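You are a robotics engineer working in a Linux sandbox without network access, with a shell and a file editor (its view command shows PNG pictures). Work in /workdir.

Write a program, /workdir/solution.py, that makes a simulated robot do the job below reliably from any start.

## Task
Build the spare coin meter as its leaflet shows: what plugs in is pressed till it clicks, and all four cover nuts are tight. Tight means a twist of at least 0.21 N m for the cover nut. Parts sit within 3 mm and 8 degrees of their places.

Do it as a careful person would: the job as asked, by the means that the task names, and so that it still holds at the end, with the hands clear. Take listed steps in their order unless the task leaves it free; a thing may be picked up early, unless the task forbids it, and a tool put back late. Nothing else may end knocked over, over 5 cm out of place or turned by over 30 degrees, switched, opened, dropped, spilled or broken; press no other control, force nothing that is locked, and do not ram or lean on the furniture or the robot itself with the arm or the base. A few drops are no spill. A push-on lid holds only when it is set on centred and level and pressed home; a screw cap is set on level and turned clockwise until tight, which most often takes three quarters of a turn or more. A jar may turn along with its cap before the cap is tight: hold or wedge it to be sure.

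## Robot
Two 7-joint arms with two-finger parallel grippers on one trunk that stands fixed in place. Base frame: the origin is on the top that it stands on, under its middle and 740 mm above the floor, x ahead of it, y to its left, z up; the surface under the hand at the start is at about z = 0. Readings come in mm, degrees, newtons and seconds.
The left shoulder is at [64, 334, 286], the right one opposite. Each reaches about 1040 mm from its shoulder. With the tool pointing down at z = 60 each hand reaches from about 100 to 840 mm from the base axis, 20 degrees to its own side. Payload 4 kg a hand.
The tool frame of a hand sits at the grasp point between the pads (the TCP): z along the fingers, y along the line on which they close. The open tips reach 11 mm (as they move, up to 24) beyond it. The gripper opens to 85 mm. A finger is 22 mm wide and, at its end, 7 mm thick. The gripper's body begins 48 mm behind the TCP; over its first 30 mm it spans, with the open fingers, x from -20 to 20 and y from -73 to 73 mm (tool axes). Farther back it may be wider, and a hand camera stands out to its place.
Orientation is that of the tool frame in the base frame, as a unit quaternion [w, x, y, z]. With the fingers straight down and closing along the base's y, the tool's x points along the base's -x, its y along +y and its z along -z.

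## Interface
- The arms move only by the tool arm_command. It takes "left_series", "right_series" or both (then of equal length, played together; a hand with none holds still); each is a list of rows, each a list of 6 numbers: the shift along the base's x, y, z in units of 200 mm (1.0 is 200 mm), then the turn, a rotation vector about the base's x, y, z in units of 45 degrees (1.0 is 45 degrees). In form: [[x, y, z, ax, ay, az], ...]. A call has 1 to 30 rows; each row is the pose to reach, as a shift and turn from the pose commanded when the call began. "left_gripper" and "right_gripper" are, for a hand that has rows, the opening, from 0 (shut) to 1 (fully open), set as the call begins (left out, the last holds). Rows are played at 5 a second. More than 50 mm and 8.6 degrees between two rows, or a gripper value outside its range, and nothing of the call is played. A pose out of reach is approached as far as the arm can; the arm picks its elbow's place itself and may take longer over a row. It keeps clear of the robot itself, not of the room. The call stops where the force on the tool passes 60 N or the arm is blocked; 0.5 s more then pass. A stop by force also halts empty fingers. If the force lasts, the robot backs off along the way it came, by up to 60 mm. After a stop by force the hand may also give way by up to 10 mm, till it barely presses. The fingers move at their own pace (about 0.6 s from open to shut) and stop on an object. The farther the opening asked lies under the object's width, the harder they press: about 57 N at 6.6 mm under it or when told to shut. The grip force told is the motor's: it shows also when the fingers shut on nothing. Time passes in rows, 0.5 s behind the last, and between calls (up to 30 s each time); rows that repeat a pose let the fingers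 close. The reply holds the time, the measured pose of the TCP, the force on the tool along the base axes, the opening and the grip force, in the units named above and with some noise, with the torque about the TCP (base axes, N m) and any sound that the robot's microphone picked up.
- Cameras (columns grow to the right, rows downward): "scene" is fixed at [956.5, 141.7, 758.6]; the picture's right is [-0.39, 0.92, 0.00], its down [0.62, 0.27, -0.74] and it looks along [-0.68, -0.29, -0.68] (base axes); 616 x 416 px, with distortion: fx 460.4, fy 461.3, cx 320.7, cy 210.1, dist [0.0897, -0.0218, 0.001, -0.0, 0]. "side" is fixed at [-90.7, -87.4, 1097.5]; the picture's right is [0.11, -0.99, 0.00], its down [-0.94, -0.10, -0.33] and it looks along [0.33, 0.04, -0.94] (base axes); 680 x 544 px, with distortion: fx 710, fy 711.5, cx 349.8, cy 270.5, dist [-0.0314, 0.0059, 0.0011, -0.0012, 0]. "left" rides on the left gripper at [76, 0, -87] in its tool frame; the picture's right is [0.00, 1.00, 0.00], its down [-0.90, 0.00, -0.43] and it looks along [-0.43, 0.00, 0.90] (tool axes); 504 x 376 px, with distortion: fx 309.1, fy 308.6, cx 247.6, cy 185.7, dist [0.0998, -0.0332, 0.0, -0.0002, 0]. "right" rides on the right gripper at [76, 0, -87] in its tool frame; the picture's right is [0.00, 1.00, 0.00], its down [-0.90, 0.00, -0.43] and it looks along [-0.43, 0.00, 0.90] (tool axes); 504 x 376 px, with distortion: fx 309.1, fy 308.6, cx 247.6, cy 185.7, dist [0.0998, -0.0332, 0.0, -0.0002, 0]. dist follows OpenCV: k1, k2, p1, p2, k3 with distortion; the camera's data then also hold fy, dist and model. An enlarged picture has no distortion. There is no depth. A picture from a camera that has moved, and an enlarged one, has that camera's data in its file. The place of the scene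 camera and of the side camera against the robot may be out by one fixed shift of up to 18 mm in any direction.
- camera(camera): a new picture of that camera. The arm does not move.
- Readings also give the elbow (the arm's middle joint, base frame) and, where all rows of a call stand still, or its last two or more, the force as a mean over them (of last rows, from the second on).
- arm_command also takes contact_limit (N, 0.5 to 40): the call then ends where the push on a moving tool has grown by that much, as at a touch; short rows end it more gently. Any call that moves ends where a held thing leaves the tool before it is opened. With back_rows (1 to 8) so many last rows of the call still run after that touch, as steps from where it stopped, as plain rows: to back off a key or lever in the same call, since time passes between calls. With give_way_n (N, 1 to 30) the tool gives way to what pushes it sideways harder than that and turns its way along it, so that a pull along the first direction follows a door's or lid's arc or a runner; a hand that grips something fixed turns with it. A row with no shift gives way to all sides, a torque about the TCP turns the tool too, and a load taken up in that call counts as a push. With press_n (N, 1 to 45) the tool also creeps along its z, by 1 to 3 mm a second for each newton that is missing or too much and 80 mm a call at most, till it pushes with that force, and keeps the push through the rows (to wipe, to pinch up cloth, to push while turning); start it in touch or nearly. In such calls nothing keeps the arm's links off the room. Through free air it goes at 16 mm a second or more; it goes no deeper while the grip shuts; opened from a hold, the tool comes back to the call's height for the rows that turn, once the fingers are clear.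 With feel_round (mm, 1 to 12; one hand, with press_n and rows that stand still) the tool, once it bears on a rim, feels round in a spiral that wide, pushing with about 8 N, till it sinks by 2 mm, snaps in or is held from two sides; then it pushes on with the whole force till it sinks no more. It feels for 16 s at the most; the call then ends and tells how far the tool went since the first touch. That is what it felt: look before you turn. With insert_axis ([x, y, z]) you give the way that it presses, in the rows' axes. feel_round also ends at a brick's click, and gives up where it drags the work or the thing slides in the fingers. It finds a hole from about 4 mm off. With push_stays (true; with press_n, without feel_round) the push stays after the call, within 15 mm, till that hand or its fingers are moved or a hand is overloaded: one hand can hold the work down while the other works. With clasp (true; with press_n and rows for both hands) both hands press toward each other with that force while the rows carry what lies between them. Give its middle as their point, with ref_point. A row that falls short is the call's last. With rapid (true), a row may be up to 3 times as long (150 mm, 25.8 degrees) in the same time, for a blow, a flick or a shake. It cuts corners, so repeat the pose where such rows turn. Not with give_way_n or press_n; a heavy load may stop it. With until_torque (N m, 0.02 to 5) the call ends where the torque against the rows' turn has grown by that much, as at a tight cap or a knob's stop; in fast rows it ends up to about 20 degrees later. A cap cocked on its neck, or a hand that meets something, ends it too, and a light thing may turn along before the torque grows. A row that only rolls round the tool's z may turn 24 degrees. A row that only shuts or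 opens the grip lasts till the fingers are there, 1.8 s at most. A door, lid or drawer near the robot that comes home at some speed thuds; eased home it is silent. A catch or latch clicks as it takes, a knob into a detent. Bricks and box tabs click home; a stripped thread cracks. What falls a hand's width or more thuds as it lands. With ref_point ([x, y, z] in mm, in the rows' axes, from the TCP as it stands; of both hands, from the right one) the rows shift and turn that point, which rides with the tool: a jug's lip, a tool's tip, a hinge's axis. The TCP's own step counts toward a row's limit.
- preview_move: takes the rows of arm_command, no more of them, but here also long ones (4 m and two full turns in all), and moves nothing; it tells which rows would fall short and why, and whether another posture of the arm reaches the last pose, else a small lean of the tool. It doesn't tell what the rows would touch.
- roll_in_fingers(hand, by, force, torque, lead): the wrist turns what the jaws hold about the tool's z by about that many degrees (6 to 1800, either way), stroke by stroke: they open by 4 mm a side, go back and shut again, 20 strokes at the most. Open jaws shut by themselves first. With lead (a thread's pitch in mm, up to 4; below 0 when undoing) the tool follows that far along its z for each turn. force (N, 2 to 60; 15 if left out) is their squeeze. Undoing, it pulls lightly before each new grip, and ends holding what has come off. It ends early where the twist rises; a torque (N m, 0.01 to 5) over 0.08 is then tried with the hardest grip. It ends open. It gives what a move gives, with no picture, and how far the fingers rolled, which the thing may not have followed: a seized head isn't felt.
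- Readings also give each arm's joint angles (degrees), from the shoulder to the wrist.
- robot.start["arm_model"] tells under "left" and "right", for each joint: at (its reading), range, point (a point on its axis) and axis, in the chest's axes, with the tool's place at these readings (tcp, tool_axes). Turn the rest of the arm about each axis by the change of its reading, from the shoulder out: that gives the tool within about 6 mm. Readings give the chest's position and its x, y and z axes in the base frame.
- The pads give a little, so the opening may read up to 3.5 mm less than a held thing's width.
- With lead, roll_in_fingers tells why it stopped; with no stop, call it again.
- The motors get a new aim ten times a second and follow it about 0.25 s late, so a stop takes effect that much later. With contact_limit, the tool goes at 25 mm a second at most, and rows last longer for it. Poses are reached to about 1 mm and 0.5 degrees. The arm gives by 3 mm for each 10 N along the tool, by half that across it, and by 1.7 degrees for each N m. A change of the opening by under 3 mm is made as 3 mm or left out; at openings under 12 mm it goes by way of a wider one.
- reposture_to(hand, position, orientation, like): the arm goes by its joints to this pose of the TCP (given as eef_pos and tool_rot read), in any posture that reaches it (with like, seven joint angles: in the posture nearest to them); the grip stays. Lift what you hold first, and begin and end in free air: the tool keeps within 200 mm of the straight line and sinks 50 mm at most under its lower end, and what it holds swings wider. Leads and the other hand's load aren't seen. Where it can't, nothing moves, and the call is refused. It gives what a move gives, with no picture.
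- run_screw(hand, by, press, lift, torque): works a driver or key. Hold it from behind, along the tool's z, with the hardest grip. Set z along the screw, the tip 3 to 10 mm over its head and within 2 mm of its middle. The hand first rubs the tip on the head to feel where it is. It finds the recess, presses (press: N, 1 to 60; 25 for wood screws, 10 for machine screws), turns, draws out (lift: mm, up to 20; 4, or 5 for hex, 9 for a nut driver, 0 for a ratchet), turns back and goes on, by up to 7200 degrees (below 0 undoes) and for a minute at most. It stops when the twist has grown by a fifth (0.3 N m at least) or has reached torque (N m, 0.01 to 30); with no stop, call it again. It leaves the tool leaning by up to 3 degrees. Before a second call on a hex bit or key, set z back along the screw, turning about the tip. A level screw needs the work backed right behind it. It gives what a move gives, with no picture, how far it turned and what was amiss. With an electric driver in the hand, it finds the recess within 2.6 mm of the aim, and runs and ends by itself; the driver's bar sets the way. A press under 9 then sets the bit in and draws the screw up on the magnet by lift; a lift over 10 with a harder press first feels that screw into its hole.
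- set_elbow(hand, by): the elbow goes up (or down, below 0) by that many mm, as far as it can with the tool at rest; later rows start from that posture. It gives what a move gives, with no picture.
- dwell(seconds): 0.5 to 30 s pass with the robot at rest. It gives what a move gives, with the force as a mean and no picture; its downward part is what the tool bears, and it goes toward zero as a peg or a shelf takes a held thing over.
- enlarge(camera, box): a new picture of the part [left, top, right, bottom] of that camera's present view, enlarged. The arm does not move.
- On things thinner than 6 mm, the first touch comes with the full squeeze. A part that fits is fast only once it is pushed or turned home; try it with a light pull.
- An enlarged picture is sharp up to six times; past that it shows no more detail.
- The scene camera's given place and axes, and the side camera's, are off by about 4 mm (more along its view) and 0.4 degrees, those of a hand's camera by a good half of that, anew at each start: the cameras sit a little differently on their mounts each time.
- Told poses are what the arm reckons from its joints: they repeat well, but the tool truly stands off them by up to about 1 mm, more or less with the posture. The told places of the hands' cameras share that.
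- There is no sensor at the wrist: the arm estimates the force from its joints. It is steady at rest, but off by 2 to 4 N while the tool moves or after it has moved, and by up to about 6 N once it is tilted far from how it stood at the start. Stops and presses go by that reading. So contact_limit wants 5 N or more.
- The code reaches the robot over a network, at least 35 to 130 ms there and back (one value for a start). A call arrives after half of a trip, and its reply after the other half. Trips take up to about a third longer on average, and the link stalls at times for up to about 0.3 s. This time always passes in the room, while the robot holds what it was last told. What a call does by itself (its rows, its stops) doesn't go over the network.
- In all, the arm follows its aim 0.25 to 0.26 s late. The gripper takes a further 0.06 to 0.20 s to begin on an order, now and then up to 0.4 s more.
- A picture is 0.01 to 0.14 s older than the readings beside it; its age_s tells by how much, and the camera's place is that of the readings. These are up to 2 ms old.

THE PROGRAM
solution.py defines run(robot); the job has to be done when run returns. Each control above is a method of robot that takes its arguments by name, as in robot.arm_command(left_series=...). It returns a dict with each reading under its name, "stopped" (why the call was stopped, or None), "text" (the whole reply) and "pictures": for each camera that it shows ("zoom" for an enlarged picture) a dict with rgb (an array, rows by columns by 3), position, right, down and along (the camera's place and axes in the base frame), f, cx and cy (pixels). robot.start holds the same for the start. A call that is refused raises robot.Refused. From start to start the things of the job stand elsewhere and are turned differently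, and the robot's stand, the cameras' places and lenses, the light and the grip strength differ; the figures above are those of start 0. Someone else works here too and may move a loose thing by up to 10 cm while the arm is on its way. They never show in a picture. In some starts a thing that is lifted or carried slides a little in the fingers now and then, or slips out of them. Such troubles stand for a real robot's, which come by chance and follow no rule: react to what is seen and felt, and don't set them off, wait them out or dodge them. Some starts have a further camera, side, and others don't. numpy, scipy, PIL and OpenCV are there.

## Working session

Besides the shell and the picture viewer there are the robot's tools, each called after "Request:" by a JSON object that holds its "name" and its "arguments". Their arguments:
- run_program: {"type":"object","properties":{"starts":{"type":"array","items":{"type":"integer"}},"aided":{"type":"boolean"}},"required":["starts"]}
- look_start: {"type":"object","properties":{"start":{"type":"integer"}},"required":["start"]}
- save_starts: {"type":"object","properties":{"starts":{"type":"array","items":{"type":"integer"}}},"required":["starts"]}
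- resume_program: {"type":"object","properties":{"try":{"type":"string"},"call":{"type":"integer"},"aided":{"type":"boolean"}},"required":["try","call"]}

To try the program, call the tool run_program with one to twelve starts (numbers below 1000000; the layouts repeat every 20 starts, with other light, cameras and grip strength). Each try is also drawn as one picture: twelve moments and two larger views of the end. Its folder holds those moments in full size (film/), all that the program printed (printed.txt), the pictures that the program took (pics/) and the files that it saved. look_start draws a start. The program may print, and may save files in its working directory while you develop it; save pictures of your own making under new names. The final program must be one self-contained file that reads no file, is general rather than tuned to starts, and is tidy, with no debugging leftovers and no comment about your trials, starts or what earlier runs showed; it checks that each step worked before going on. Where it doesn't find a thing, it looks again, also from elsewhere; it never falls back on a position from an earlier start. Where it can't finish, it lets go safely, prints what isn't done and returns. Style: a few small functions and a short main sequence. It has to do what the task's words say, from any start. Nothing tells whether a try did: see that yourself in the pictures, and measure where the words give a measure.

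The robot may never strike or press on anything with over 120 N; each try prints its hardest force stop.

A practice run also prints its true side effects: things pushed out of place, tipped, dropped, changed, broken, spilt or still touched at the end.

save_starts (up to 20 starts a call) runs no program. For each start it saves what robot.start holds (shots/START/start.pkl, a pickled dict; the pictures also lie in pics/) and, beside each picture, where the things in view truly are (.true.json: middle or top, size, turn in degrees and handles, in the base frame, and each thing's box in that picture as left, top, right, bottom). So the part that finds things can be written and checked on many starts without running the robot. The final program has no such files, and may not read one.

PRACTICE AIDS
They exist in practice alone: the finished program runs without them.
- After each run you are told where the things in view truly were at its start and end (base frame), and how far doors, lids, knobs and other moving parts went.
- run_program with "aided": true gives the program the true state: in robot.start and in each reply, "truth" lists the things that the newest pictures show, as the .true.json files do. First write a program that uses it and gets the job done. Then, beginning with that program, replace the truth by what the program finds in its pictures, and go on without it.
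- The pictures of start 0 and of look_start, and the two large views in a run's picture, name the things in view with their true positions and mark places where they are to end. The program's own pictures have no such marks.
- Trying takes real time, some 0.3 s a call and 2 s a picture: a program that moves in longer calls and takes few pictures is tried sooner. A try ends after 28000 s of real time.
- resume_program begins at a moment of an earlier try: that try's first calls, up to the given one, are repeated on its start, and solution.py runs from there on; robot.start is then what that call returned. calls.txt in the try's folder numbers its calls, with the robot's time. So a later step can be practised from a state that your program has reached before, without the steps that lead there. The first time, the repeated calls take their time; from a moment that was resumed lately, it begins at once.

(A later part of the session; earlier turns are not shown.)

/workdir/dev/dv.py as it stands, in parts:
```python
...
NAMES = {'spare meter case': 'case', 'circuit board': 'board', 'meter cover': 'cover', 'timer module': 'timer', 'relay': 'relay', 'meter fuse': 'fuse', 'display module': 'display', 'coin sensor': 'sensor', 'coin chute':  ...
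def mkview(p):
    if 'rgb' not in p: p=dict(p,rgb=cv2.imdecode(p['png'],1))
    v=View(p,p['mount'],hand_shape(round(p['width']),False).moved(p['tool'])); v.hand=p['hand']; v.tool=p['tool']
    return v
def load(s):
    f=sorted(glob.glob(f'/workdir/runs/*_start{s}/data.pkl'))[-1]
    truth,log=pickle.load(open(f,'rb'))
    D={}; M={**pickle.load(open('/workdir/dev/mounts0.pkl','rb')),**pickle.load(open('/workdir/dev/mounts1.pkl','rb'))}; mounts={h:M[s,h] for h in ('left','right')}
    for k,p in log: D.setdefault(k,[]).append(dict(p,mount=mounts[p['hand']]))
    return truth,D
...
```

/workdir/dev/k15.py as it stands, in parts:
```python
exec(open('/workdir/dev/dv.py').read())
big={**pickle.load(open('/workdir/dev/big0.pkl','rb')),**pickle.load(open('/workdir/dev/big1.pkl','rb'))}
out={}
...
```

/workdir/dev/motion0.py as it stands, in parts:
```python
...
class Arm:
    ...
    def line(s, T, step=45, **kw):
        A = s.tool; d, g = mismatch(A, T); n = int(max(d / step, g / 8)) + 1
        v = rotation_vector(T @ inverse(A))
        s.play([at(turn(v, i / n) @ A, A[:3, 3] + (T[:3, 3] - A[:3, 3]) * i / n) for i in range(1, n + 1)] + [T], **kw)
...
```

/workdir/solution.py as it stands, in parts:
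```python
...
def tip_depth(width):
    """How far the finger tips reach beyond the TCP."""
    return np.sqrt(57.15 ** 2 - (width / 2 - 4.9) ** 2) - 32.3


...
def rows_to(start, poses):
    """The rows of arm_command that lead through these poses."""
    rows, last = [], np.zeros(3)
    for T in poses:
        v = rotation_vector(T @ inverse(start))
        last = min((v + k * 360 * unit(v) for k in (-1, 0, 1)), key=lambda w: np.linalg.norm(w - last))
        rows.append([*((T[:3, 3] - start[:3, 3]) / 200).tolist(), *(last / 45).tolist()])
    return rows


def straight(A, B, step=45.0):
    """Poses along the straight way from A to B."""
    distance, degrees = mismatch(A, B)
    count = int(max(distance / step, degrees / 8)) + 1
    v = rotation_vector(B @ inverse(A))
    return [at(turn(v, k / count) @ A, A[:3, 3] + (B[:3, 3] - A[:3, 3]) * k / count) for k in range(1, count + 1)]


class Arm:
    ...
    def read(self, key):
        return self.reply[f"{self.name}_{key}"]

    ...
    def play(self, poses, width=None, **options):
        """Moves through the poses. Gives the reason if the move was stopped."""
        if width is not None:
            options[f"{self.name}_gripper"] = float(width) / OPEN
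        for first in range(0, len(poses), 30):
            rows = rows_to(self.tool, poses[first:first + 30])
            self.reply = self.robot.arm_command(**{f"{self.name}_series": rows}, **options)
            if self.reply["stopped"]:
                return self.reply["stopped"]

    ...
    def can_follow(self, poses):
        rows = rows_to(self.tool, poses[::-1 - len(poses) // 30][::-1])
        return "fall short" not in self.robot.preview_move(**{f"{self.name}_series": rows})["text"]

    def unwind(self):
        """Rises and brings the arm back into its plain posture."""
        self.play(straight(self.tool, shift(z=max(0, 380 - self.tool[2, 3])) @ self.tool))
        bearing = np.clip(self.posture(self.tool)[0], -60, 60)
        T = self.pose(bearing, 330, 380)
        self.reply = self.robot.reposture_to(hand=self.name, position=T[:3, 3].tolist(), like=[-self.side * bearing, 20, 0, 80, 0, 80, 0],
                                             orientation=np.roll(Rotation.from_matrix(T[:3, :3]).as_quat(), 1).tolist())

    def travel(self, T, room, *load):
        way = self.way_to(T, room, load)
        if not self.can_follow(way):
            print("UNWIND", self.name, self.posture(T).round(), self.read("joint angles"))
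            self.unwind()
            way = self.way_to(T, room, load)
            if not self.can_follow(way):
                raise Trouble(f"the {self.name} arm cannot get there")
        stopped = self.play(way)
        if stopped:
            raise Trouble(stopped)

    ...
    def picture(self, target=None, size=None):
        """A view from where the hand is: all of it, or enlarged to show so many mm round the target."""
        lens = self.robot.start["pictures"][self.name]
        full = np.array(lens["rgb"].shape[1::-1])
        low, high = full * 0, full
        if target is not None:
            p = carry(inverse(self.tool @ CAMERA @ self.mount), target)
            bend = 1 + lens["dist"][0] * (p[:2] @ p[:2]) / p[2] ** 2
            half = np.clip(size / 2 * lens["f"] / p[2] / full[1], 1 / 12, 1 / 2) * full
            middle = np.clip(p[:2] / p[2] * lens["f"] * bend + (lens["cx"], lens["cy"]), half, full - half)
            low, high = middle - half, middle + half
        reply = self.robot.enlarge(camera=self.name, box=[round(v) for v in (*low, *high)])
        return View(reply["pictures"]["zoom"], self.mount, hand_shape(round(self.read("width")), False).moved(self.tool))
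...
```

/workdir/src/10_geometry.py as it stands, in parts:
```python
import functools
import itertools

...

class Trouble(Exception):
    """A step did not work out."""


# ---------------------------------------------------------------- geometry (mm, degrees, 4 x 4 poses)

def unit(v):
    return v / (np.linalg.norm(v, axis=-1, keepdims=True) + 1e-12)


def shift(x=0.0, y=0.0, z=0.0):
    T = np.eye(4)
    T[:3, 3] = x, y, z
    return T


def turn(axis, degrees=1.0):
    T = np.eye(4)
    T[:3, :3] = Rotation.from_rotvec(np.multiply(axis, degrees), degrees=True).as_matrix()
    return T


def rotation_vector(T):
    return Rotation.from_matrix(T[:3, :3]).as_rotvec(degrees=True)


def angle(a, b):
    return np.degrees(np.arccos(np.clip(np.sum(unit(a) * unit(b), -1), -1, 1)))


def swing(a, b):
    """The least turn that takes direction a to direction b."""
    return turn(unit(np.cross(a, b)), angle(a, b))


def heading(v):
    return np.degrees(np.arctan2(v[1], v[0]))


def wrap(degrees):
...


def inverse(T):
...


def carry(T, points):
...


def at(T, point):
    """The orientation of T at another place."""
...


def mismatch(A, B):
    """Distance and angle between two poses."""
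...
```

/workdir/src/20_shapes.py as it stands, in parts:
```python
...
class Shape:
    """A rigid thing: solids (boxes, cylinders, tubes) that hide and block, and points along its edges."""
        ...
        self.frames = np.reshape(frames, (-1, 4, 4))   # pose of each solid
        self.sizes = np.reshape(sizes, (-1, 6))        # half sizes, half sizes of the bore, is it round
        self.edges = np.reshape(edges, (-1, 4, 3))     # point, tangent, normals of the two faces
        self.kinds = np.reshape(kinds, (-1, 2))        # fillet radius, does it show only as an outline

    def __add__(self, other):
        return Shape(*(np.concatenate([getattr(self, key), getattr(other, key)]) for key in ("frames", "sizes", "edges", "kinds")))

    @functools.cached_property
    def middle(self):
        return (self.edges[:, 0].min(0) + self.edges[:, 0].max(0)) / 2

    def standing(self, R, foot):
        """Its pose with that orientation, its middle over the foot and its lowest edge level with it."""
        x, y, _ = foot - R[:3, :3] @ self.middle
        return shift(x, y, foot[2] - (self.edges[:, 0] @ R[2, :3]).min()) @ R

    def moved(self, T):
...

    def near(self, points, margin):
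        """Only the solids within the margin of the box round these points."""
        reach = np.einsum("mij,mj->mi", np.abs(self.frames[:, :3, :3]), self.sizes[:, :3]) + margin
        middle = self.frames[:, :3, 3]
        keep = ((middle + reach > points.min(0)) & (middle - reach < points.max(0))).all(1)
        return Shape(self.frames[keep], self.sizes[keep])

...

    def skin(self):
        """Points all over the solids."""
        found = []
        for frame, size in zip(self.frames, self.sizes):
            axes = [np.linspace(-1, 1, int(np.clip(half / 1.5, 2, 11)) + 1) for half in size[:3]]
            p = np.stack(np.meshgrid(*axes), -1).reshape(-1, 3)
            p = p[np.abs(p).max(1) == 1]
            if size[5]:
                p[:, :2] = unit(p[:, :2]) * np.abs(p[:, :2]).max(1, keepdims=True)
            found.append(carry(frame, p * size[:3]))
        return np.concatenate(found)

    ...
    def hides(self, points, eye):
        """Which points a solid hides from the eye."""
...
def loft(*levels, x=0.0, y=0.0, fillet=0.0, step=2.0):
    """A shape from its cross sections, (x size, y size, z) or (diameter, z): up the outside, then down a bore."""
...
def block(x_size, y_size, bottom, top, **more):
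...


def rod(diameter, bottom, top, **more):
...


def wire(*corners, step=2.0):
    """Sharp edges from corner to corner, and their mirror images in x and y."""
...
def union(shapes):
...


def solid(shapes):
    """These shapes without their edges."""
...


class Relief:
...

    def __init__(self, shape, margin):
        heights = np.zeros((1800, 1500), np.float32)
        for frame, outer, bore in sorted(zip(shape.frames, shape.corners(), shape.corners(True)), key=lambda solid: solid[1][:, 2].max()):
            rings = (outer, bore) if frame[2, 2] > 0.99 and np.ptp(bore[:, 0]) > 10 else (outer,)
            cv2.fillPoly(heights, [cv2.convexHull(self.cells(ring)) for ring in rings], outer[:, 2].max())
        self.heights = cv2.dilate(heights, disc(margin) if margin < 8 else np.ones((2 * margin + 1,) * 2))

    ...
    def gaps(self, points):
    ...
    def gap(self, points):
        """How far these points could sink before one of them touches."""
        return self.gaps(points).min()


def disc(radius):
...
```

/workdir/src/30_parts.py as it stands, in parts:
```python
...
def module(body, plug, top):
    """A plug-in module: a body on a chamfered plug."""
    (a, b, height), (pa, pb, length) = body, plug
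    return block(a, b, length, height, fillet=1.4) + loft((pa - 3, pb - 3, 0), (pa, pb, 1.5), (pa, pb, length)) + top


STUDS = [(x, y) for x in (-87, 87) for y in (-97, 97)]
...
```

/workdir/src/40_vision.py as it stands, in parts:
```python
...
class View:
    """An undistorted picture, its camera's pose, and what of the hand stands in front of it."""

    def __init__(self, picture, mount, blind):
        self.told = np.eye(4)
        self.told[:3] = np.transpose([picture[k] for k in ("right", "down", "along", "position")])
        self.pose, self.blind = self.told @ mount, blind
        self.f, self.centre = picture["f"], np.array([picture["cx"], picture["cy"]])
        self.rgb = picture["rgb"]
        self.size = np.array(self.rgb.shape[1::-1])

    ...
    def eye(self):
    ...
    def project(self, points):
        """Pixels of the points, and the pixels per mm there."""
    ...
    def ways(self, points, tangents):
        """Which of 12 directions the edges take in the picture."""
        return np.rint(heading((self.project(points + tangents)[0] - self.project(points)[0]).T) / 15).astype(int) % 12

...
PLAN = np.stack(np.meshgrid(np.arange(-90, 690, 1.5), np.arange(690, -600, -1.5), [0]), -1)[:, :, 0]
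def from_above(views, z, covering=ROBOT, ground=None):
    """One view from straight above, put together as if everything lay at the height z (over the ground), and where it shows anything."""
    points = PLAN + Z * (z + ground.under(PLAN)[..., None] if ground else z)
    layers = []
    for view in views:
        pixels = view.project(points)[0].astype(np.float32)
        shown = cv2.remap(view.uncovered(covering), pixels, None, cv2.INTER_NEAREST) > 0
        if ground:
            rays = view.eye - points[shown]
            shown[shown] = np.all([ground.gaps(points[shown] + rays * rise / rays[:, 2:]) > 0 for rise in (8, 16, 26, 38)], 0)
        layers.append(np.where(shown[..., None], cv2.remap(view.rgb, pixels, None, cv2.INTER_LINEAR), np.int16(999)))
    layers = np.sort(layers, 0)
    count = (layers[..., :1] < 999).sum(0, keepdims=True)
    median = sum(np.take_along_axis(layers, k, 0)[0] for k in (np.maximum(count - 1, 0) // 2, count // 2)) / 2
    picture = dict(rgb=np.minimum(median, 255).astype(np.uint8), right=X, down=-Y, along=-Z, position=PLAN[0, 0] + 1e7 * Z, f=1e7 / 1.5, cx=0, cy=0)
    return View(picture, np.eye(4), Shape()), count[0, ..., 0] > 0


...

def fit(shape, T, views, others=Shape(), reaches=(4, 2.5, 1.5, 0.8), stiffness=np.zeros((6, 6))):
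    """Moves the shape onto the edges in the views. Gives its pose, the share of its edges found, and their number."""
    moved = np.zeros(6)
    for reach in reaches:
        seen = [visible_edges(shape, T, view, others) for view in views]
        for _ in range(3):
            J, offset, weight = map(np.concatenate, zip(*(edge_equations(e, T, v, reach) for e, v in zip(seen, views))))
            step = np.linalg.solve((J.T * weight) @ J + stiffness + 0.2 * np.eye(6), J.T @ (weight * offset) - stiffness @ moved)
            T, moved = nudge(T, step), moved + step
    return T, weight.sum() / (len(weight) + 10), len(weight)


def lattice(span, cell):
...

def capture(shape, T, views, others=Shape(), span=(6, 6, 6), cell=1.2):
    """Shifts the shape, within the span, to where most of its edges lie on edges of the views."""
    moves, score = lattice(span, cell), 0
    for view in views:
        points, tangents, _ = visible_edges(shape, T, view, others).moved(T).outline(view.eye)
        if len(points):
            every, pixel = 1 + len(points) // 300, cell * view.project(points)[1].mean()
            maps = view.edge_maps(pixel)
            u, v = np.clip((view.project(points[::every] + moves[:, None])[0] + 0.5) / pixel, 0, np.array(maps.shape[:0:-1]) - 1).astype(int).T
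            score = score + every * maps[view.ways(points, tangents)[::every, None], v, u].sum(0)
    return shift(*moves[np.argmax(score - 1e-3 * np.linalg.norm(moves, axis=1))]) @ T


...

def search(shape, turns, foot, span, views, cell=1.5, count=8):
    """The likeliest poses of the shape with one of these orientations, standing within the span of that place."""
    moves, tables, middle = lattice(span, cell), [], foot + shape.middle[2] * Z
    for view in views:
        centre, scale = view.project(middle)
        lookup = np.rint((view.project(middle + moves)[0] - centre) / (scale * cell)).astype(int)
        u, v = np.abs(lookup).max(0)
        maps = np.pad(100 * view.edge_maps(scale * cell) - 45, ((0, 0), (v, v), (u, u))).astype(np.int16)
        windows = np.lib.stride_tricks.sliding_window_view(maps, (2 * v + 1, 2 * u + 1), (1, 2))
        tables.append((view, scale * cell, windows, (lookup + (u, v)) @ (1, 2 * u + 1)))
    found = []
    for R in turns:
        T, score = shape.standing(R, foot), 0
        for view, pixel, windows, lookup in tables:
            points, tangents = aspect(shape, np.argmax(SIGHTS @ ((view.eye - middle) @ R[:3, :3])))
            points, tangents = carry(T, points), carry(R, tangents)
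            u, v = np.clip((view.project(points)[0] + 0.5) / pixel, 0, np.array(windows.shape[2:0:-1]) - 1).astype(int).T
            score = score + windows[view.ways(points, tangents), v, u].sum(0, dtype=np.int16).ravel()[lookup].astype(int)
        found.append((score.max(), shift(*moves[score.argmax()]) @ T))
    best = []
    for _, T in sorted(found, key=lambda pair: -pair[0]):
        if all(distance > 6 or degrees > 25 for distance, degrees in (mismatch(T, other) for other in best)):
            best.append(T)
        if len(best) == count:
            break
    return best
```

```bash
cd /workdir && grep -h "^roll\|^press\|^shut\|^open\|^down" runs/012_start1/printed.txt | cut -c1-700 | tail -22; python3 -c "
import pickle
st=pickle.load(open('shots/3/start.pkl','rb'))
print({k:v for k,v in st.items() if k not in('pictures','text')})
print({k:(v if k!='rgb' else v.shape) for k,v in st['pictures']['left'].items()})
"
```

```text
down | 113.6 [ 299.6 -211.3   47.9] F [-0.2, 1.1, 2.3] M [-0.11, -0.15, 0.02] w 31.9 0.0 ["right joints allow a turn about the tool's z of: [320.0, -200.0]"]
shut | 114.7 [ 299.6 -211.3   48.1] F [0.5, 0.8, 2.6] M [-0.1, -0.1, 0.03] w 16.4 47.9 ["right joints allow a turn about the tool's z of: [320.0, -200.0]"]
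press | 124.7 [286.3  87.3  45.9] F [-2.6, -7.7, 36.2] M [-0.21, 0.02, 0.02] w 16.0 48.1 ["right joints allow a turn about the tool's z of: [250.0, -200.0]", 'heard: snap']
open | 126.2 [286.3  87.2  45.9] F [0.5, 1.3, 0.5] M [-0.26, -0.08, 0.04] w 25.6 0.1 ["right joints allow a turn about the tool's z of: [250.0, -200.0]"]
down | 140.8 [ 418.7 -259.8   53.8] F [0.9, 2.4, -1.0] M [-0.29, -0.02, 0.05] w 40.3 0.1 ["right joints allow a turn about the tool's z of: [320.0, -170.0]"]
shut | 142.0 [ 418.8 -259.8   53.8] F [1.8, 1.9, -0.8] M [-0.26, 0.07, 0.04] w 24.4 47.0 ["right joints allow a turn about the tool's z of: [320.0, -170.0]"]
press | 151.8 [288.2 159.4  50.6] F [-0.2, -3.4, 17.7] M [0.05, 0.17, 0.08] w 23.9 47.5 ["right joints allow a turn about the tool's z of: [240.0, -200.0]"]
open | 153.3 [288.2 159.1  50.5] F [0.2, 1.2, 1.4] M [-0.22, -0.06, 0.05] w 34.0 0.0 ["right joints allow a turn about the tool's z of: [240.0, -200.0]"]
down | 166.9 [ 300.2 -104.7   55. ] F [-0.4, 1.5, 3.5] M [-0.25, -0.05, 0.05] w 22.5 0.0 ["right joints allow a turn about the tool's z of: [200.0, -290.0]"]
shut | 168.0 [ 300.2 -104.8   55.1] F [-0.5, 1.4, 2.9] M [-0.22, -0.06, 0.04] w 6.1 46.2 ["right joints allow a turn about the tool's z of: [200.0, -290.0]"]
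press | 177.5 [236.7 110.6  52.1] F [-1.1, -6.8, 21.0] M [0.02, 0.34, 0.15] w 6.1 46.2 ["right joints allow a turn about the tool's z of: [150.0, -300.0]"]
open | 179.0 [236.7 110.5  52. ] F [-0.4, 0.6, 1.3] M [-0.03, -0.11, 0.06] w 16.0 0.0 ["right joints allow a turn about the tool's z of: [150.0, -300.0]"]
down | 216.1 [357.2 361.2  51.4] F [-0.5, 0.7, 0.8] M [-0.06, -0.07, 0.07] w 28.8 0.0 ["left joints allow a turn about the tool's z of: [150.0, -350.0]"]
shut | 217.2 [357.  361.2  51.3] F [-0.4, 0.6, 0.8] M [0.1, 0.13, 0.1] w 14.1 47.6 ["left joints allow a turn about the tool's z of: [150.0, -350.0]"]
press | 226.7 [317.4 107.8  89.4] F [-1.8, 1.5, 9.7] M [0.38, 0.14, 0.18] w 14.1 48.0 ["left joints allow a turn about the tool's z of: [200.0, -300.0]"]
open | 228.1 [317.6 107.9  89.4] F [-0.5, 0.9, -0.4] M [-0.01, 0.06, 0.12] w 23.5 0.0 ["left joints allow a turn about the tool's z of: [200.0, -300.0]"]
down | 247.3 [174.6 408.5 135.6] F [-1.3, 0.5, -1.4] M [-0.15, -0.12, 0.07] w 43.3 0.0 ['left hand out of reach, approached as far as the arm can: row 1 (row 1: joint 4 at its end (1 is at the shoulder); short by 5.0 mm and 0.0 degrees)', "left joints allow a turn about the tool's z of: [110.0, -200.0]"]
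shut | 248.5 [174.7 408.5 135.5] F [-1.1, 0.5, -1.1] M [-0.13, -0.09, 0.06] w 0.0 38.6 ["left joints allow a turn about the tool's z of: [110.0, -200.0]"]
press | 261.7 [214.1  23.1  90.8] F [0.3, 2.0, 6.1] M [-0.04, 0.02, 0.02] w 0.0 37.4 ["left joints allow a turn about the tool's z of: [250.0, -230.0]"]
roll | 263.9 [214.1  23.1  90.8] F [0.5, 0.9, 0.3] M [-0.04, 0.03, 0.02] w 0.0 37.5 ['fingers rolled: 0.0', 'strokes: 0', 'stopped: the jaws are shut, and hold nothing']
roll | 266.0 [214.1  23.1  90.8] F [0.7, 0.8, 0.1] M [-0.05, 0.02, 0.02] w 0.0 37.6 ['fingers rolled: 0.0', 'strokes: 0', 'stopped: the jaws are shut, and hold nothing']
roll | 268.2 [214.1  23.1  90.8] F [0.6, 1.0, 0.1] M [-0.08, 0.03, 0.03] w 0.0 37.9 ['fingers rolled: 0.0', 'strokes: 0', 'stopped: the jaws are shut, and hold nothing']
{'stopped': None, 'time_s': 0.0, 'left_eef_pos': [540.8, 260.9, 250.5], 'left_tool_rot': [0.0, 0.0, 1.0, 0.0], 'left_contact_force': [0.0, 0.1, -0.1], 'left_moment': [-0.02, -0.01, 0.0], 'left_width': 85.2, 'left_grasp_force': 0.1, 'left_joint angles': [-28.1, 45.0, -72.1, 80.8, 42.6, 84.1, 137.3], 'left_elbow': [314.1, 477.0, 587.9], 'right_eef_pos': [435.9, -144.6, 300.4], 'right_tool_rot': [-0.001, -0.001, 1.0, 0.0], 'right_contact_force': [0.1, 0.0, 0.0], 'right_moment': [0.0, 0.01, 0.02], 'right_width': 85.2, 'right_grasp_force': 0.1, 'right_joint angles': [-0.3, 19.8, -36.9, 87.9, 12.0, 76.4, 142.2], 'right_elbow': [198.9, -337.0, 683.0], 'chest position': [0.1, 0.1, 285.7], 'chest axes': [[1.0, 0.0004, 0.0], [-0.0004, 1.0, 0.0], [0.0, 0.0, 1.0]], 'arm_model': {'left': {'at': [-28.12, 44.98, -72.11, 80.84, 42.58, 84.14, 137.3], 'range': [[-175.0, 175.0], [-126.0, 126.0], [-175.0, 175.0], [2.0, 145.0], [-175.0, 175.0], [-117.0, 117.0], [-175.0, 175.0]], 'point': [[60.0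, 330.0, -128.3], [57.5, 334.7, 0.0], [185.6, 410.5, 148.8], [313.9, 476.8, 301.9], [463.5, 332.5, 285.0], [540.8, 260.9, 274.2], [540.8, 260.8, 106.8]], 'axis': [[0.0, 0.0, -1.0], [-0.4713, 0.882, 0.0], [0.6235, 0.3332, 0.7073], [0.4489, 0.5882, -0.6727], [0.7313, -0.6744, -0.1017], [0.678, 0.7351, 0.0006], [0.0007, 0.0002, -1.0]], 'slides': [False, False, False, False, False, False, False], 'tcp': [540.9, 260.8, -35.3], 'tool_axes': [[-1.0, -0.0002, -0.0007], [-0.0002, 1.0, 0.0001], [0.0007, 0.0002, -1.0]]}, 'right': {'at': [-0.26, 19.8, -36.86, 87.93, 12.04, 76.4, 142.24], 'range': [[-175.0, 175.0], [-126.0, 126.0], [-175.0, 175.0], [2.0, 145.0], [-175.0, 175.0], [-117.0, 117.0], [-175.0, 175.0]], 'point': [[60.0, -330.0, -128.3], [60.0, -335.4, 0.0], [131.2, -342.1, 198.0], [198.9, -337.3, 397.2], [355.2, -207.9, 349.2], [436.4, -144.7, 324.1], [436.0, -144.7, 156.6]], 'axis': [[0.0, 0.0, 1.0], [0.0046, 1.0, 0.0], [-0.3387, 0.0015, -0.9409], [-0.5607, 0.8027, 0.2032], [-0.7673, -0.596, 0.2368], [-0.6133, 0.7898, 0.0005], [0.0016, 0.0007, 1.0]], 'slides': [False, False, False, False, False, False, False], 'tcp': [435.8, -144.8, 14.6], 'tool_axes': [[-1.0, -0.0013, 0.0016], [-0.0013, 1.0, -0.0007], [-0.0016, -0.0007, -1.0]]}}}
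{'position': array([465.4, 261.7, 337.1]), 'right': array([-1.e-04,  1.e+00, -9.e-04]), 'down': array([9.032e-01, 5.000e-04, 4.293e-01]), 'along': array([ 4.293e-01, -7.000e-04, -9.032e-01]), 'f': 309.1, 'cx': 247.6, 'cy': 185.7, 'fy': 308.6, 'dist': array([ 0.0998, -0.0332,  0.    , -0.0002,  0.    ]), 'model': 'radial', 'age_s': 0.038, 'rgb': (376, 504, 3)}
```

View /workdir/runs/018_start52/film/00_0s.png

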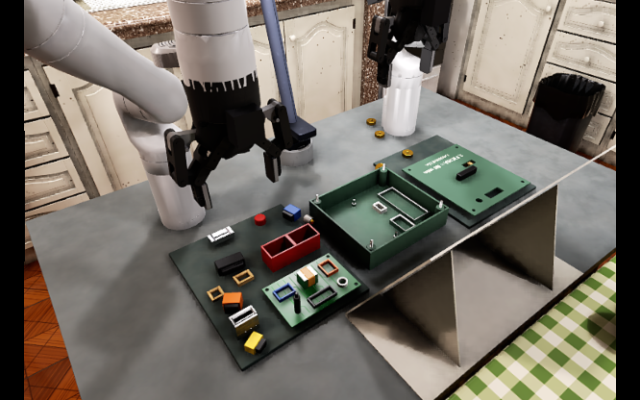

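```bash
cd /workdir && cp -r src /tmp/src_old && python3 - <<'E'
import re
def sub(f,a,b):
    s=open(f).read(); assert s.count(a)==1,(f,a,s.count(a)); open(f,'w').write(s.replace(a,b))
g='src/10_geometry.py'
sub(g,'import functools\n','import collections\nimport copy\nimport functools\n')
sub(g,'''def angle(a, b):
    return np.degrees(np.arccos(np.clip(np.sum(unit(a) * unit(b), -1), -1, 1)))
''','''def dot(a, b):
    return np.sum(a * b, -1)


def length(v):
    return np.linalg.norm(v, axis=-1)


def angle(a, b):
    return np.degrees(np.arccos(np.clip(dot(unit(a), unit(b)), -1, 1)))


def angle_about(axis, a, b):
    return np.degrees(np.arctan2(dot(np.cross(a, b), axis), dot(a, b)))
''')
sub(g,'np.arctan2(v[1], v[0])','np.arctan2(v[..., 1], v[..., 0])')
sub(g,'''class Trouble(Exception):
    """A step did not work out."""
''','''class Trouble(Exception):
    """A step did not work out."""


class Lost(Trouble):
    """A thing is not where it was last seen."""
''')
s='src/20_shapes.py'
sub(s,'''    def skin(self):
        """Points all over the solids."""
        found = []
        for frame, size in zip(self.frames, self.sizes):
            axes = [np.linspace(-1, 1, int(np.clip(half / 1.5, 2, 11)) + 1) for half in size[:3]]
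            p = np.stack(np.meshgrid(*axes), -1).reshape(-1, 3)
            p = p[np.abs(p).max(1) == 1]
''','''    def skin(self, step, faces=1):
        """Points all over the solids, or only where so many of their faces meet."""
        found = []
        for frame, size in zip(self.frames, self.sizes):
            axes = [np.linspace(-1, 1, int(2 * half / step) + 2) for half in size[:3]]
            p = np.stack(np.meshgrid(*axes), -1).reshape(-1, 3)
            p = p[(np.abs(p) == 1).sum(1) >= faces]
''')
sub(s,'''    def __init__(self, shape, margin):
        heights = np.zeros((1800, 1500), np.float32)
''','''    def __init__(self, shape, margin, at_least=0):
        heights = np.zeros((1800, 1500), np.float32)
''')
sub(s,'''self.heights = cv2.dilate(heights, disc(margin) if margin < 8 else np.ones((2 * margin + 1,) * 2))''','''self.heights = np.maximum(cv2.dilate(heights, disc(margin) if margin < 8 else np.ones((2 * margin + 1,) * 2)), at_least)''')
sub(s,'''        return self.gaps(points).min()''','''        return self.gaps(points).min(-1)''')
sub(s,'''    def near(self, points, margin):''','''    def detail(self, point, radius):
        """The shape with only its edges within the radius of a vertical through this point."""
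        keep = length((self.edges[:, 0] - point)[:, :2]) < radius
        return Shape(self.frames, self.sizes, self.edges[keep], self.kinds[keep])

    def near(self, points, margin):''')
v='src/40_vision.py'
sub(v,'''    def __init__(self, picture, mount, blind):
        self.told = np.eye(4)
        self.told[:3] = np.transpose([picture[k] for k in ("right", "down", "along", "position")])
        self.pose, self.blind = self.told @ mount, blind
''','''    def __init__(self, picture, pose, blind=Shape(), tool=None):
        self.pose, self.blind, self.tool = pose, blind, tool
''')
sub(v,'''    @functools.cached_property
    def slopes''','''    def from_tool(self):
        """The same view, in the frame of the tool that took it."""
        view = copy.copy(self)
        view.pose, view.blind = inverse(self.tool) @ self.pose, self.blind.moved(inverse(self.tool))
        return view

    @functools.cached_property
    def slopes''')
sub(v,'heading((self.project(points + tangents)[0] - self.project(points)[0]).T)','heading(self.project(points + tangents)[0] - self.project(points)[0])')
sub(v,'''    picture = dict(rgb=np.minimum(median, 255).astype(np.uint8), right=X, down=-Y, along=-Z, position=PLAN[0, 0] + 1e7 * Z, f=1e7 / 1.5, cx=0, cy=0)
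    return View(picture, np.eye(4), Shape()), count[0, ..., 0] > 0''','''    picture = dict(rgb=np.minimum(median, 255).astype(np.uint8), f=1e7 / 1.5, cx=0, cy=0)
    return View(picture, shift(*PLAN[0, 0] + 1e7 * Z) @ turn(X, 180)), count[0, ..., 0] > 0''')
sub(v,'''def fit(shape, T, views, others=Shape(), reaches=(4, 2.5, 1.5, 0.8), stiffness=np.zeros((6, 6))):
    """Moves the shape onto the edges in the views. Gives its pose, the share of its edges found, and their number."""
    moved = np.zeros(6)
''','''Fit = collections.namedtuple("Fit", "pose share count")


def fit(shape, T, views, others, reaches, stiffness=(0,) * 6):
    """Moves the shape onto the edges in the views. Gives its pose, the share of its edges found, and their number."""
    moved, stiffness = np.zeros(6), np.diag(stiffness)
''')
sub(v,'return T, weight.sum() / (len(weight) + 10), len(weight)','return Fit(T, weight.sum() / (len(weight) + 10), len(weight))')
sub(v,'def capture(shape, T, views, others=Shape(), span=(6, 6, 6), cell=1.2):','def capture(shape, T, views, others, span, cell):')
sub(v,'def search(shape, turns, foot, span, views, cell=1.5, count=8):','def search(shape, turns, foot, span, views, cell, count):')
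p='src/30_parts.py'
sub(p,'''    (a, b, height), (pa, pb, length) = body, plug
    return block(a, b, length, height, fillet=1.4) + loft((pa - 3, pb - 3, 0), (pa, pb, 1.5), (pa, pb, length)) + top''','''    (a, b, height), (pa, pb, neck) = body, plug
    return block(a, b, neck, height, fillet=1.4) + loft((pa - 3, pb - 3, 0), (pa, pb, 1.5), (pa, pb, neck)) + top''')
open(p,'a').write('''
ROUND = ("fuse", "nut", "cap")
ONE_WAY = ("case", "board", "cover")

# Where a part is held: the middle and the size of a block in it, and the axes along which the fingers may close.
HOLDS = {
    "board": ((0, -14, 14), (30, 26, 24), "x"),
    "cover": ((0, 4, 12.5), (59, 13, 18), "y"),
    "token box": ((0, 0, 28), (6, 34, 24), "x"),
    "timer": ((0, 0, 18.5), (32, 22, 23), "xyz"),
    "relay": ((0, 0, 18.5), (24, 30, 23), "xyz"),
    "display": ((0, 0, 18.5), (52, 22, 23), "xyz"),
    "fuse": ((0, 0, 17), (18, 18, 20), "xz"),
    "sensor": ((0, 0, 18), (28, 16, 18), "xyz"),
    "chute": ((0, 0, 23), (40, 24, 25), "xyz"),
    "nut": ((0, 0, 9), (27.7, 27.7, 10), "x"),
    "mouthpiece": ((0, 0, 11), (48, 22, 12), "xy"),
    "cap": ((0, 0, 8.5), (23.8, 23.8, 14), "x"),
}

# In the leaflet's order: the part, its seat in the case, how deep it enters there, the push it takes (N), and whether it clicks.
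Step = collections.namedtuple("Step", "kind seat entry push clicks")
STEPS = [
    Step("board", (0, 52, 14.5), 8, 20, False),
    Step("timer", (48, 36, 18), 8, 45, True),
    Step("relay", (-48, 36, 18), 8, 45, True),
    Step("display", (0, 84, 18), 8, 45, True),
    Step("fuse", (-48, 80, 18.5), 8, 45, True),
    Step("sensor", (22, -28, 6.8), 9, 45, True),
    Step("chute", (-50, -28, 6), 11, 20, False),
    Step("token box", (0, -78, 6), 9, 20, False),
    Step("cover", (0, 0, 50), 17, 15, False),
    *(Step("nut", (x, y, 54), 13.5, 8, False) for x, y in STUDS),
    Step("mouthpiece", (-50, -28, 49.5), 5, 45, True),
    Step("cap", (50, 82, 55), 11, 45, True),
]
''')
E
cat > src/50_arm.py <<'E'


# ---------------------------------------------------------------- the arms

DOWN = turn(X, 180)                                              # tool pointing down, its camera on the +x side
CAMERA = shift(76, 0, -86) @ turn(Y, -25.52) @ turn(Z, 90)       # a hand camera in its tool's frame
UPPER_ARM, FOREARM, WRIST = 421, 314, 310                        # link lengths, the last from the wrist's centre to the TCP
OPEN = 85
FINGER_STRIPS = wire((11, 44.35, -24.9), (11, 44.35, 9.2), (11, 49.5, 9.2), (11, 49.5, -24.9), (11, 44.35, -24.9), step=0.7).detail(11 * X, 52)


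def tip_depth(width):
    """How far the finger tips reach beyond the TCP."""
    return np.sqrt(57.15 ** 2 - (width / 2 - 4.9) ** 2) - 32.3


@functools.cache
def fingers(width):
    tip = tip_depth(width)
    return union(block(22, 7, tip - 37.5, tip, y=side * (width / 2 + 3.5), step=50)
                 + block(15, 7, tip - 45, tip - 6.5, y=side * (width / 2 + 10.5), step=50) for side in (-1, 1))


@functools.cache
def palm(width):
    tip = tip_depth(width)
    return solid([block(32, width + 70, tip - 56, tip - 42), block(39, 0.6 * width + 104, tip - 72, tip - 56), block(26, 40, -123, -83, x=-42),
                  block(40, 0.3 * width + 128, -100, tip - 72), rod(80, -160, -98), rod(94, -WRIST, -160)])


@functools.cache
def finger_skin(width):
    return fingers(width).skin(5, faces=2)


@functools.cache
def palm_skin(width):
    points = (palm(width) + block(38, 26, -26, 1).moved(CAMERA) + block(36, 16, -128, -105, x=55)).skin(15)
    return points[(points[:, 2] > -130) | (np.arange(len(points)) % 5 == 0)]


def rows_to(start, poses):
    """The rows of arm_command that lead through these poses."""
    rows, last = [], np.zeros(3)
    for T in poses:
        v = rotation_vector(T @ inverse(start))
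        last = min((v + k * 360 * unit(v) for k in (-1, 0, 1)), key=lambda w: length(w - last))
        rows.append([*((T[:3, 3] - start[:3, 3]) / 200).tolist(), *(last / 45).tolist()])
    return rows


def straight(A, B, step=45.0):
    """Poses along the straight way from A to B."""
    distance, degrees = mismatch(A, B)
    count = int(max(distance / step, degrees / 8)) + 1
    v = rotation_vector(B @ inverse(A))
    return [at(turn(v, k / count) @ A, A[:3, 3] + (B[:3, 3] - A[:3, 3]) * k / count) for k in range(1, count + 1)]


class Arm:
    def __init__(self, robot, name, room):
        self.robot, self.name, self.room, self.reply = robot, name, room, robot.start
        self.side = 1 if name == "left" else -1
        self.shoulder = np.array([60.0, 330 * self.side, 286])
        self.lens = robot.start["pictures"][name]
        self.mount, self.offsets = np.eye(4), []        # how the camera truly sits, and how its told places differ from the tool's
        self.load, self.out_of_reach, self.heard = None, [], ""

    def read(self, key):
        return self.reply[f"{self.name}_{key}"]

    @property
    def tool(self):
        T = shift(*self.read("eef_pos"))
        T[:3, :3] = Rotation.from_quat(np.roll(self.read("tool_rot"), -1)).as_matrix()
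        return T

    def wrist(self, T):
        return T[..., :3, 3] - WRIST * T[..., :3, 2] - self.shoulder

    def bends(self, T):
        """For tool poses, with the elbow straight up: the forearm's direction, and the wrist's bend and two rolls."""
        wrist, ahead = self.wrist(T), T[..., :3, 2]
        across, stretch = unit(np.cross(Z, wrist)), length(wrist)[..., None]
        cosine = np.clip((stretch ** 2 + FOREARM ** 2 - UPPER_ARM ** 2) / (2 * FOREARM * stretch), -1, 1)
        forearm = unit(wrist) * cosine + np.cross(across, unit(wrist)) * np.sqrt(1 - cosine ** 2)
        hinge = unit(np.cross(forearm, ahead))
        return forearm, angle(forearm, ahead), angle_about(forearm, across, hinge), angle_about(ahead, -hinge, T[..., :3, 1])

    def strain(self, T):
        """How hard it is for the arm to take these tool poses: about 0 to 5, infinite where it cannot."""
        wrist = self.wrist(T)
        forearm, bend, first_roll, last_roll = self.bends(T)
        stretch, radius, bearing, twist = length(wrist), length(wrist[..., :2]), heading(wrist) * self.side, wrap(first_roll + last_roll)
        outward = unit(wrist[..., :2])
        nearest = np.clip(outward @ -self.shoulder[:2], 0, np.maximum(radius, length((wrist - FOREARM * forearm)[..., :2])))
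        to_trunk = length(self.shoulder[:2] + nearest[..., None] * outward)
        spare = np.array([(stretch - 255) / 40, (722 - stretch) / 40, (radius - 150) / 60, (168 - np.abs(bearing)) / 60, (110 - bend) / 15,
                          (165 - np.abs(twist)) / 50, (to_trunk - 100) / 60])
        strain = (np.clip(1 - spare, 0, 1) ** 2).sum(0) * 2 + (twist / 150) ** 2 + (bearing < -100) + (stretch / 700) ** 2
        strain += np.abs(twist - wrap(2 * first_roll) / 2) > 150
        for failed in self.out_of_reach:
            strain += 10 * (length(wrist - self.wrist(failed)) < 70) * (angle(T[..., :3, 0], failed[:3, 0]) < 40)
        return np.where(spare.min(0) > 0, strain, np.inf)

    def posture(self, T, wound):
        """A tool pose as the wrist's bearing and radius, the TCP's height, two leans, and the twist that is nearest to wound."""
        wrist = self.wrist(T)
        local = turn(Z, -heading(wrist)) @ T
        lean = swing(-Z, local[:3, 2])
        twist = heading((inverse(lean @ DOWN) @ local)[:3, 0])
        return np.array([heading(wrist), length(wrist[:2]), T[2, 3], *rotation_vector(lean)[:2], wound + wrap(twist - wound)])

    def pose(self, bearing, radius, height, lean_x=0, lean_y=0, twist=0):
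        T = turn(Z, bearing) @ turn([lean_x, lean_y, 0]) @ DOWN @ turn(Z, twist)
        x, y, _ = self.shoulder + radius * turn(Z, bearing)[:3, 0] + WRIST * T[:3, 2]
        return shift(x, y, height) @ T

    def swing_to(self, T):
        """Poses that swing the arm round its shoulder to T: tucked in past the trunk, and never through the wrist's end stop."""
        joints = self.read("joint angles")
        stops = [self.posture(self.tool, (joints[4] + joints[6]) * self.side), self.posture(T, wrap(sum(self.bends(T)[2:])))]
        if (stops[0][0] * self.side < -100) != (stops[1][0] * self.side < -100):
            stops[1:1] = [np.array([stop[0], 200, 330, 0, 0, stop[5]]) for stop in stops]
        poses = [self.tool]
        for a, b in zip(stops, stops[1:]):
            rough = [self.pose(*posture) for posture in np.linspace(a, b, 9)]
            steps = np.max(list(map(mismatch, rough, rough[1:])), 0) / (43, 7.6)
            poses += [self.pose(*posture) for posture in np.linspace(a, b, int(8 * steps.max()) + 2)[1:]]
        return poses

    def way_to(self, T):
        """Poses that lead up and well over everything, to T or to a place right above it."""
        body = np.vstack([finger_skin(40), palm_skin(OPEN)] + ([self.load.skin()] if self.load else []))
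        way = self.swing_to(T)
        lifts = maximum_filter1d([max(0, 15 - self.room.gap(carry(P, body))) for P in way], 3)
        way = [self.tool, *(shift(z=lift) @ P for lift, P in zip(lifts, way))]
        return [P for A, B in zip(way, way[1:]) if max(mismatch(A, B)) > 0.1 for P in straight(A, B)] + way[-1:]

    def can_follow(self, poses):
        rows = rows_to(self.tool, poses[::-1 - len(poses) // 30][::-1])
        return "fall short" not in self.robot.preview_move(**{f"{self.name}_series": rows})["text"]

    def take(self, reply):
        """Notes the readings and the sounds of a reply."""
        self.reply = reply
        self.heard += "".join(line for line in reply["text"].splitlines() if line.startswith("heard"))

    def play(self, poses, width=None, **options):
        """Moves through the poses. Gives the reason if the move was stopped."""
        if width is not None:
            options[f"{self.name}_gripper"] = float(min(width, OPEN)) / OPEN
        for first in range(0, len(poses), 30):
            self.take(self.robot.arm_command(**{f"{self.name}_series": rows_to(self.tool, poses[first:first + 30])}, **options))
            if self.reply["stopped"]:
                return self.reply["stopped"]

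    def move(self, poses, width=None, **options):
        """A move that has to run to its end."""
        stopped = self.play(poses, width, **options)
        if stopped:
            raise Trouble(stopped)

    def glide(self, T):
        """A slow, straight move that stops at a touch."""
        self.move(straight(self.tool, T, 5), contact_limit=15)

    def settle(self, T, tries=4):
        for _ in range(tries):
            self.move(straight(self.tool, T))
            distance, degrees = mismatch(self.tool, T)
            if distance < 0.4 and degrees < 0.2:
                break

    def rise(self, height):
        self.move(straight(self.tool, shift(z=height) @ self.tool, 18))

    def unwind(self):
        """Rises and brings the arm back into its plain posture."""
        self.play(straight(self.tool, shift(z=max(0, 380 - self.tool[2, 3])) @ self.tool))
        bearing = np.clip(heading(self.wrist(self.tool)), -60, 60)
        T = self.pose(bearing, 330, 380)
        self.take(self.robot.reposture_to(hand=self.name, position=T[:3, 3].tolist(), like=[-self.side * bearing, 20, 0, 80, 0, 80, 0],
                                          orientation=np.roll(Rotation.from_matrix(T[:3, :3]).as_quat(), 1).tolist()))

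    def travel(self, T, width=None, onward=()):
        """Goes to T over everything else, and slowly down to it, if the poses onward from there are in reach too."""
        way = self.way_to(T)
        if not self.can_follow([*way, T, *onward]):
            self.unwind()
            way = self.way_to(T)
            if not self.can_follow([*way, T, *onward]):
                self.out_of_reach += [T, *onward]
                raise Trouble(f"the {self.name} arm cannot get there")
        self.move(way, width)
        if way[-1][2, 3] > T[2, 3] + 1:
            self.glide(T)
        self.settle(T, 1)

    def park(self):
        T = self.pose(65 * self.side, 300, 340)
        if mismatch(self.tool, T)[0] > 20:
            self.travel(T)

    def viewpoint(self, target, bearing, slant, distance, twist, leeway):
        """The most upright tool pose that has the camera there, seen from the target, and the target in its picture."""
        sight = -(turn(Z, bearing) @ turn(Y, slant))[:3, 2]
        camera = turn(Z, heading(target - self.shoulder) + twist) @ DOWN @ CAMERA
        seen = sight @ camera[:3, :3]
        seen = np.append(np.clip(seen[:2] / seen[2], (-leeway, -0.7 * leeway), (leeway, -0.05)), 1)
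        return at(swing(camera[:3, :3] @ seen, sight) @ camera, target - distance * sight) @ inverse(CAMERA)

    def viewpoints(self, target, size, others, start):
        """Up to three easy tool poses that show so many mm round the target from well apart."""
        distance = 190 + 0.45 * size
        choices = np.array(list(itertools.product(range(start, start + 360, 30), (18, 30, 42), (0, 50), (-80, 0, 80))))
        poses = np.array([self.viewpoint(target, bearing, slant, distance + farther, twist, 0.6 - size / 2 / distance)
                          for bearing, slant, farther, twist in choices])
        eyes = (poses @ CAMERA)[:, :3, 3]
        patch = target + lattice((10, 10, 0), 10) + 5 * Z
        cost = self.strain(poses) + angle(poses[:, :3, 2], -Z) / 30 + np.abs(choices[:, 1] - 30) / 20 + choices[:, 2] / 50
        for k in np.flatnonzero(cost < np.inf):
            free = self.room.gap(carry(poses[k], np.vstack([finger_skin(OPEN), palm_skin(OPEN)]))) > 10
            cost[k] += 5 * others.hides(patch, eyes[k]).mean() if free else np.inf
        last = self.tool
        for _ in range(3):
            k = np.argmin(cost + angle(poses[:, :3, 0], last[:3, 0]) / 150)
            if cost[k] < np.inf:
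                last = poses[k]
                apart = angle(eyes - target, eyes[k] - target)
                cost += np.where(apart < 12, np.inf, np.maximum(45 - apart, 0) / 6)
                yield last

    def picture(self, target=None, size=None):
        """A view from where the hand is: all of it, or enlarged to show so many mm round the target."""
        full = np.array(self.lens["rgb"].shape[1::-1])
        low, high = full * 0, full
        if target is not None:
            p = carry(inverse(self.tool @ CAMERA @ self.mount), target)
            bend = 1 + self.lens["dist"][0] * (p[:2] @ p[:2]) / p[2] ** 2
            half = np.clip(size / 2 * self.lens["f"] / p[2] / full[1], 1 / 12, 1 / 2) * full
            middle = np.clip(p[:2] / p[2] * self.lens["f"] * bend + (self.lens["cx"], self.lens["cy"]), half, full - half)
            low, high = middle - half, middle + half
        picture = self.robot.enlarge(camera=self.name, box=[round(v) for v in (*low, *high)])["pictures"]["zoom"]
        told = np.vstack([np.transpose([picture[key] for key in ("right", "down", "along", "position")]), (0, 0, 0, 1)]) @ inverse(CAMERA)
        self.offsets.append((self.tool - told)[:3, 3])
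        tool, width = shift(*np.median(self.offsets, 0)) @ told, round(self.read("width"))
        return View(picture, tool @ CAMERA @ self.mount, (fingers(width) + palm(width)).moved(tool), tool)

    def calibrate(self):
        """Finds how the camera sits on its mount, from where it sees the open fingers."""
        views = []
        for bearing in (5, 25, 45, 65):
            self.travel(self.pose(bearing * self.side, 300, 340), OPEN)
            views += [self.picture(carry(self.tool, np.array([0, y, -5])), 55).from_tool() for y in (-46, 46)]
            for view in views:
                view.blind = Shape()
            T = capture(FINGER_STRIPS, np.eye(4), views, Shape(), (9, 7, 11), 0.6)
            found = fit(FINGER_STRIPS, T, views, Shape(), (0.8, 0.5, 0.3), (1e6, 1e6, 1e6, 0, 0, 0))
            if found.share > 0.7:
                break
        self.mount = inverse(found.pose @ CAMERA) @ CAMERA
E
python3 - <<'E'
s=open('/workdir/dev/dv.py').read()
a=s.index('def mkview'); b=s.index('def load')
s=s[:a]+'''def mkview(p):
    if 'rgb' not in p: p=dict(p,rgb=cv2.imdecode(p['png'],1))
    told=np.vstack([np.transpose([p[key] for key in ("right", "down", "along", "position")]), (0, 0, 0, 1)])
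    w=round(p['width'])
    v=View(p,told@p['mount'],(fingers(w)+palm(w)).moved(p['tool']),told@inverse(CAMERA)); v.hand=p['hand']
    return v
'''+s[b:s.index("ROUND=")]
open('/workdir/dev/dv.py','w').write(s)
E
python3 -c "
exec(open('/workdir/dev/dv.py').read())
print(len(FINGER_STRIPS.edges),FINGER_STRIPS.edges[:,0].min(0),FINGER_STRIPS.edges[:,0].max(0),len(finger_skin(40)),len(palm_skin(40)))
"; cat dev/k15.py | head -30; cat dev/k14.py | head -20
```

```text
338 [-11.  -49.5 -24.9] [11.  49.5  9.2] 216 652
exec(open('/workdir/dev/dv.py').read())
big={**pickle.load(open('/workdir/dev/big0.pkl','rb')),**pickle.load(open('/workdir/dev/big1.pkl','rb'))}
out={}
for s in STARTS[int(sys.argv[1])::2]:
    t,D=load(s); V=[mkview(p) for p in D['survey']]
    known=union(SHAPES[k].moved(T) for k,T in big[s].items())
    t0=time.time()
    ground=Relief(known,0)
    P,shown=from_above(V,10,ROBOT+SHAPES['leaflet'].moved(big[s]['leaflet']),ground)
    out[s]=(P.rgb,shown,ground.under(PLAN),t)
print(time.time()-t0)
pickle.dump(out,open(f'/workdir/dev/plan{sys.argv[1]}.pkl','wb'))
src=open('/workdir/dev/bundle.py').read().split("O={s:")[0]
exec(src)
def left(p): return block(p.a,p.b,0,9,step=5)
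def right(p): return block(p.c,p.d,0,9,step=5)+collar(23,33,5,9,p.h,x=p.x1,y=p.y1)+collar(25,25,5,9,p.h,x=p.x2,y=p.y2)
def leaf(p): return block(p.lh,p.lw,-3,0,x=p.lh/2,step=5).moved(turn(Y,-p.la))
P=dict(a=313,b=240,c=313,d=260,h=17,x1=-1,y1=-41,x2=1,y2=-97,lh=300,lw=420,la=62)
items=[];mounts={};ref=[]
flat=np.array([1e5,1e5,0,0,0,0.])
for s in (60,42,43,44,45,48):
    t,D=load(s); tr={NAMES[x['name']]:x for x in t}
    B=shift(tr['cover']['centre'][0],tr['cover']['centre'][1]-260)
    V=[mkview(p) for p in D['survey']]
    big={**pickle.load(open('/workdir/dev/big0.pkl','rb')),**pickle.load(open('/workdir/dev/big1.pkl','rb'))}[s]
    others=union(SHAPES[k].moved(T) for k,T in big.items() if k!='bench')+ROBOT
    for h in ('left','right'):
        W=[v for v in V if v.hand==h]; mounts[s,h]=[p['mount'] for p in D['survey'] if p['hand']==h][0]
        for fn,T in (((left,shift(-39,260)) if h=='left' else (right,shift(-41,-271))),(leaf,shift(131,0))):
            items.append(dict(fn=fn,T=B@T,views=W,m=(s,h),others=others,stiff=flat)); ref.append(B)
bundle(items,P,P,mounts,reaches=(8,6,4,4,3,2,2,1.5,1.5))
for it,B in zip(items,ref): print(it['fn'].__name__,it['T'][:3,3]-B[:3,3])
```

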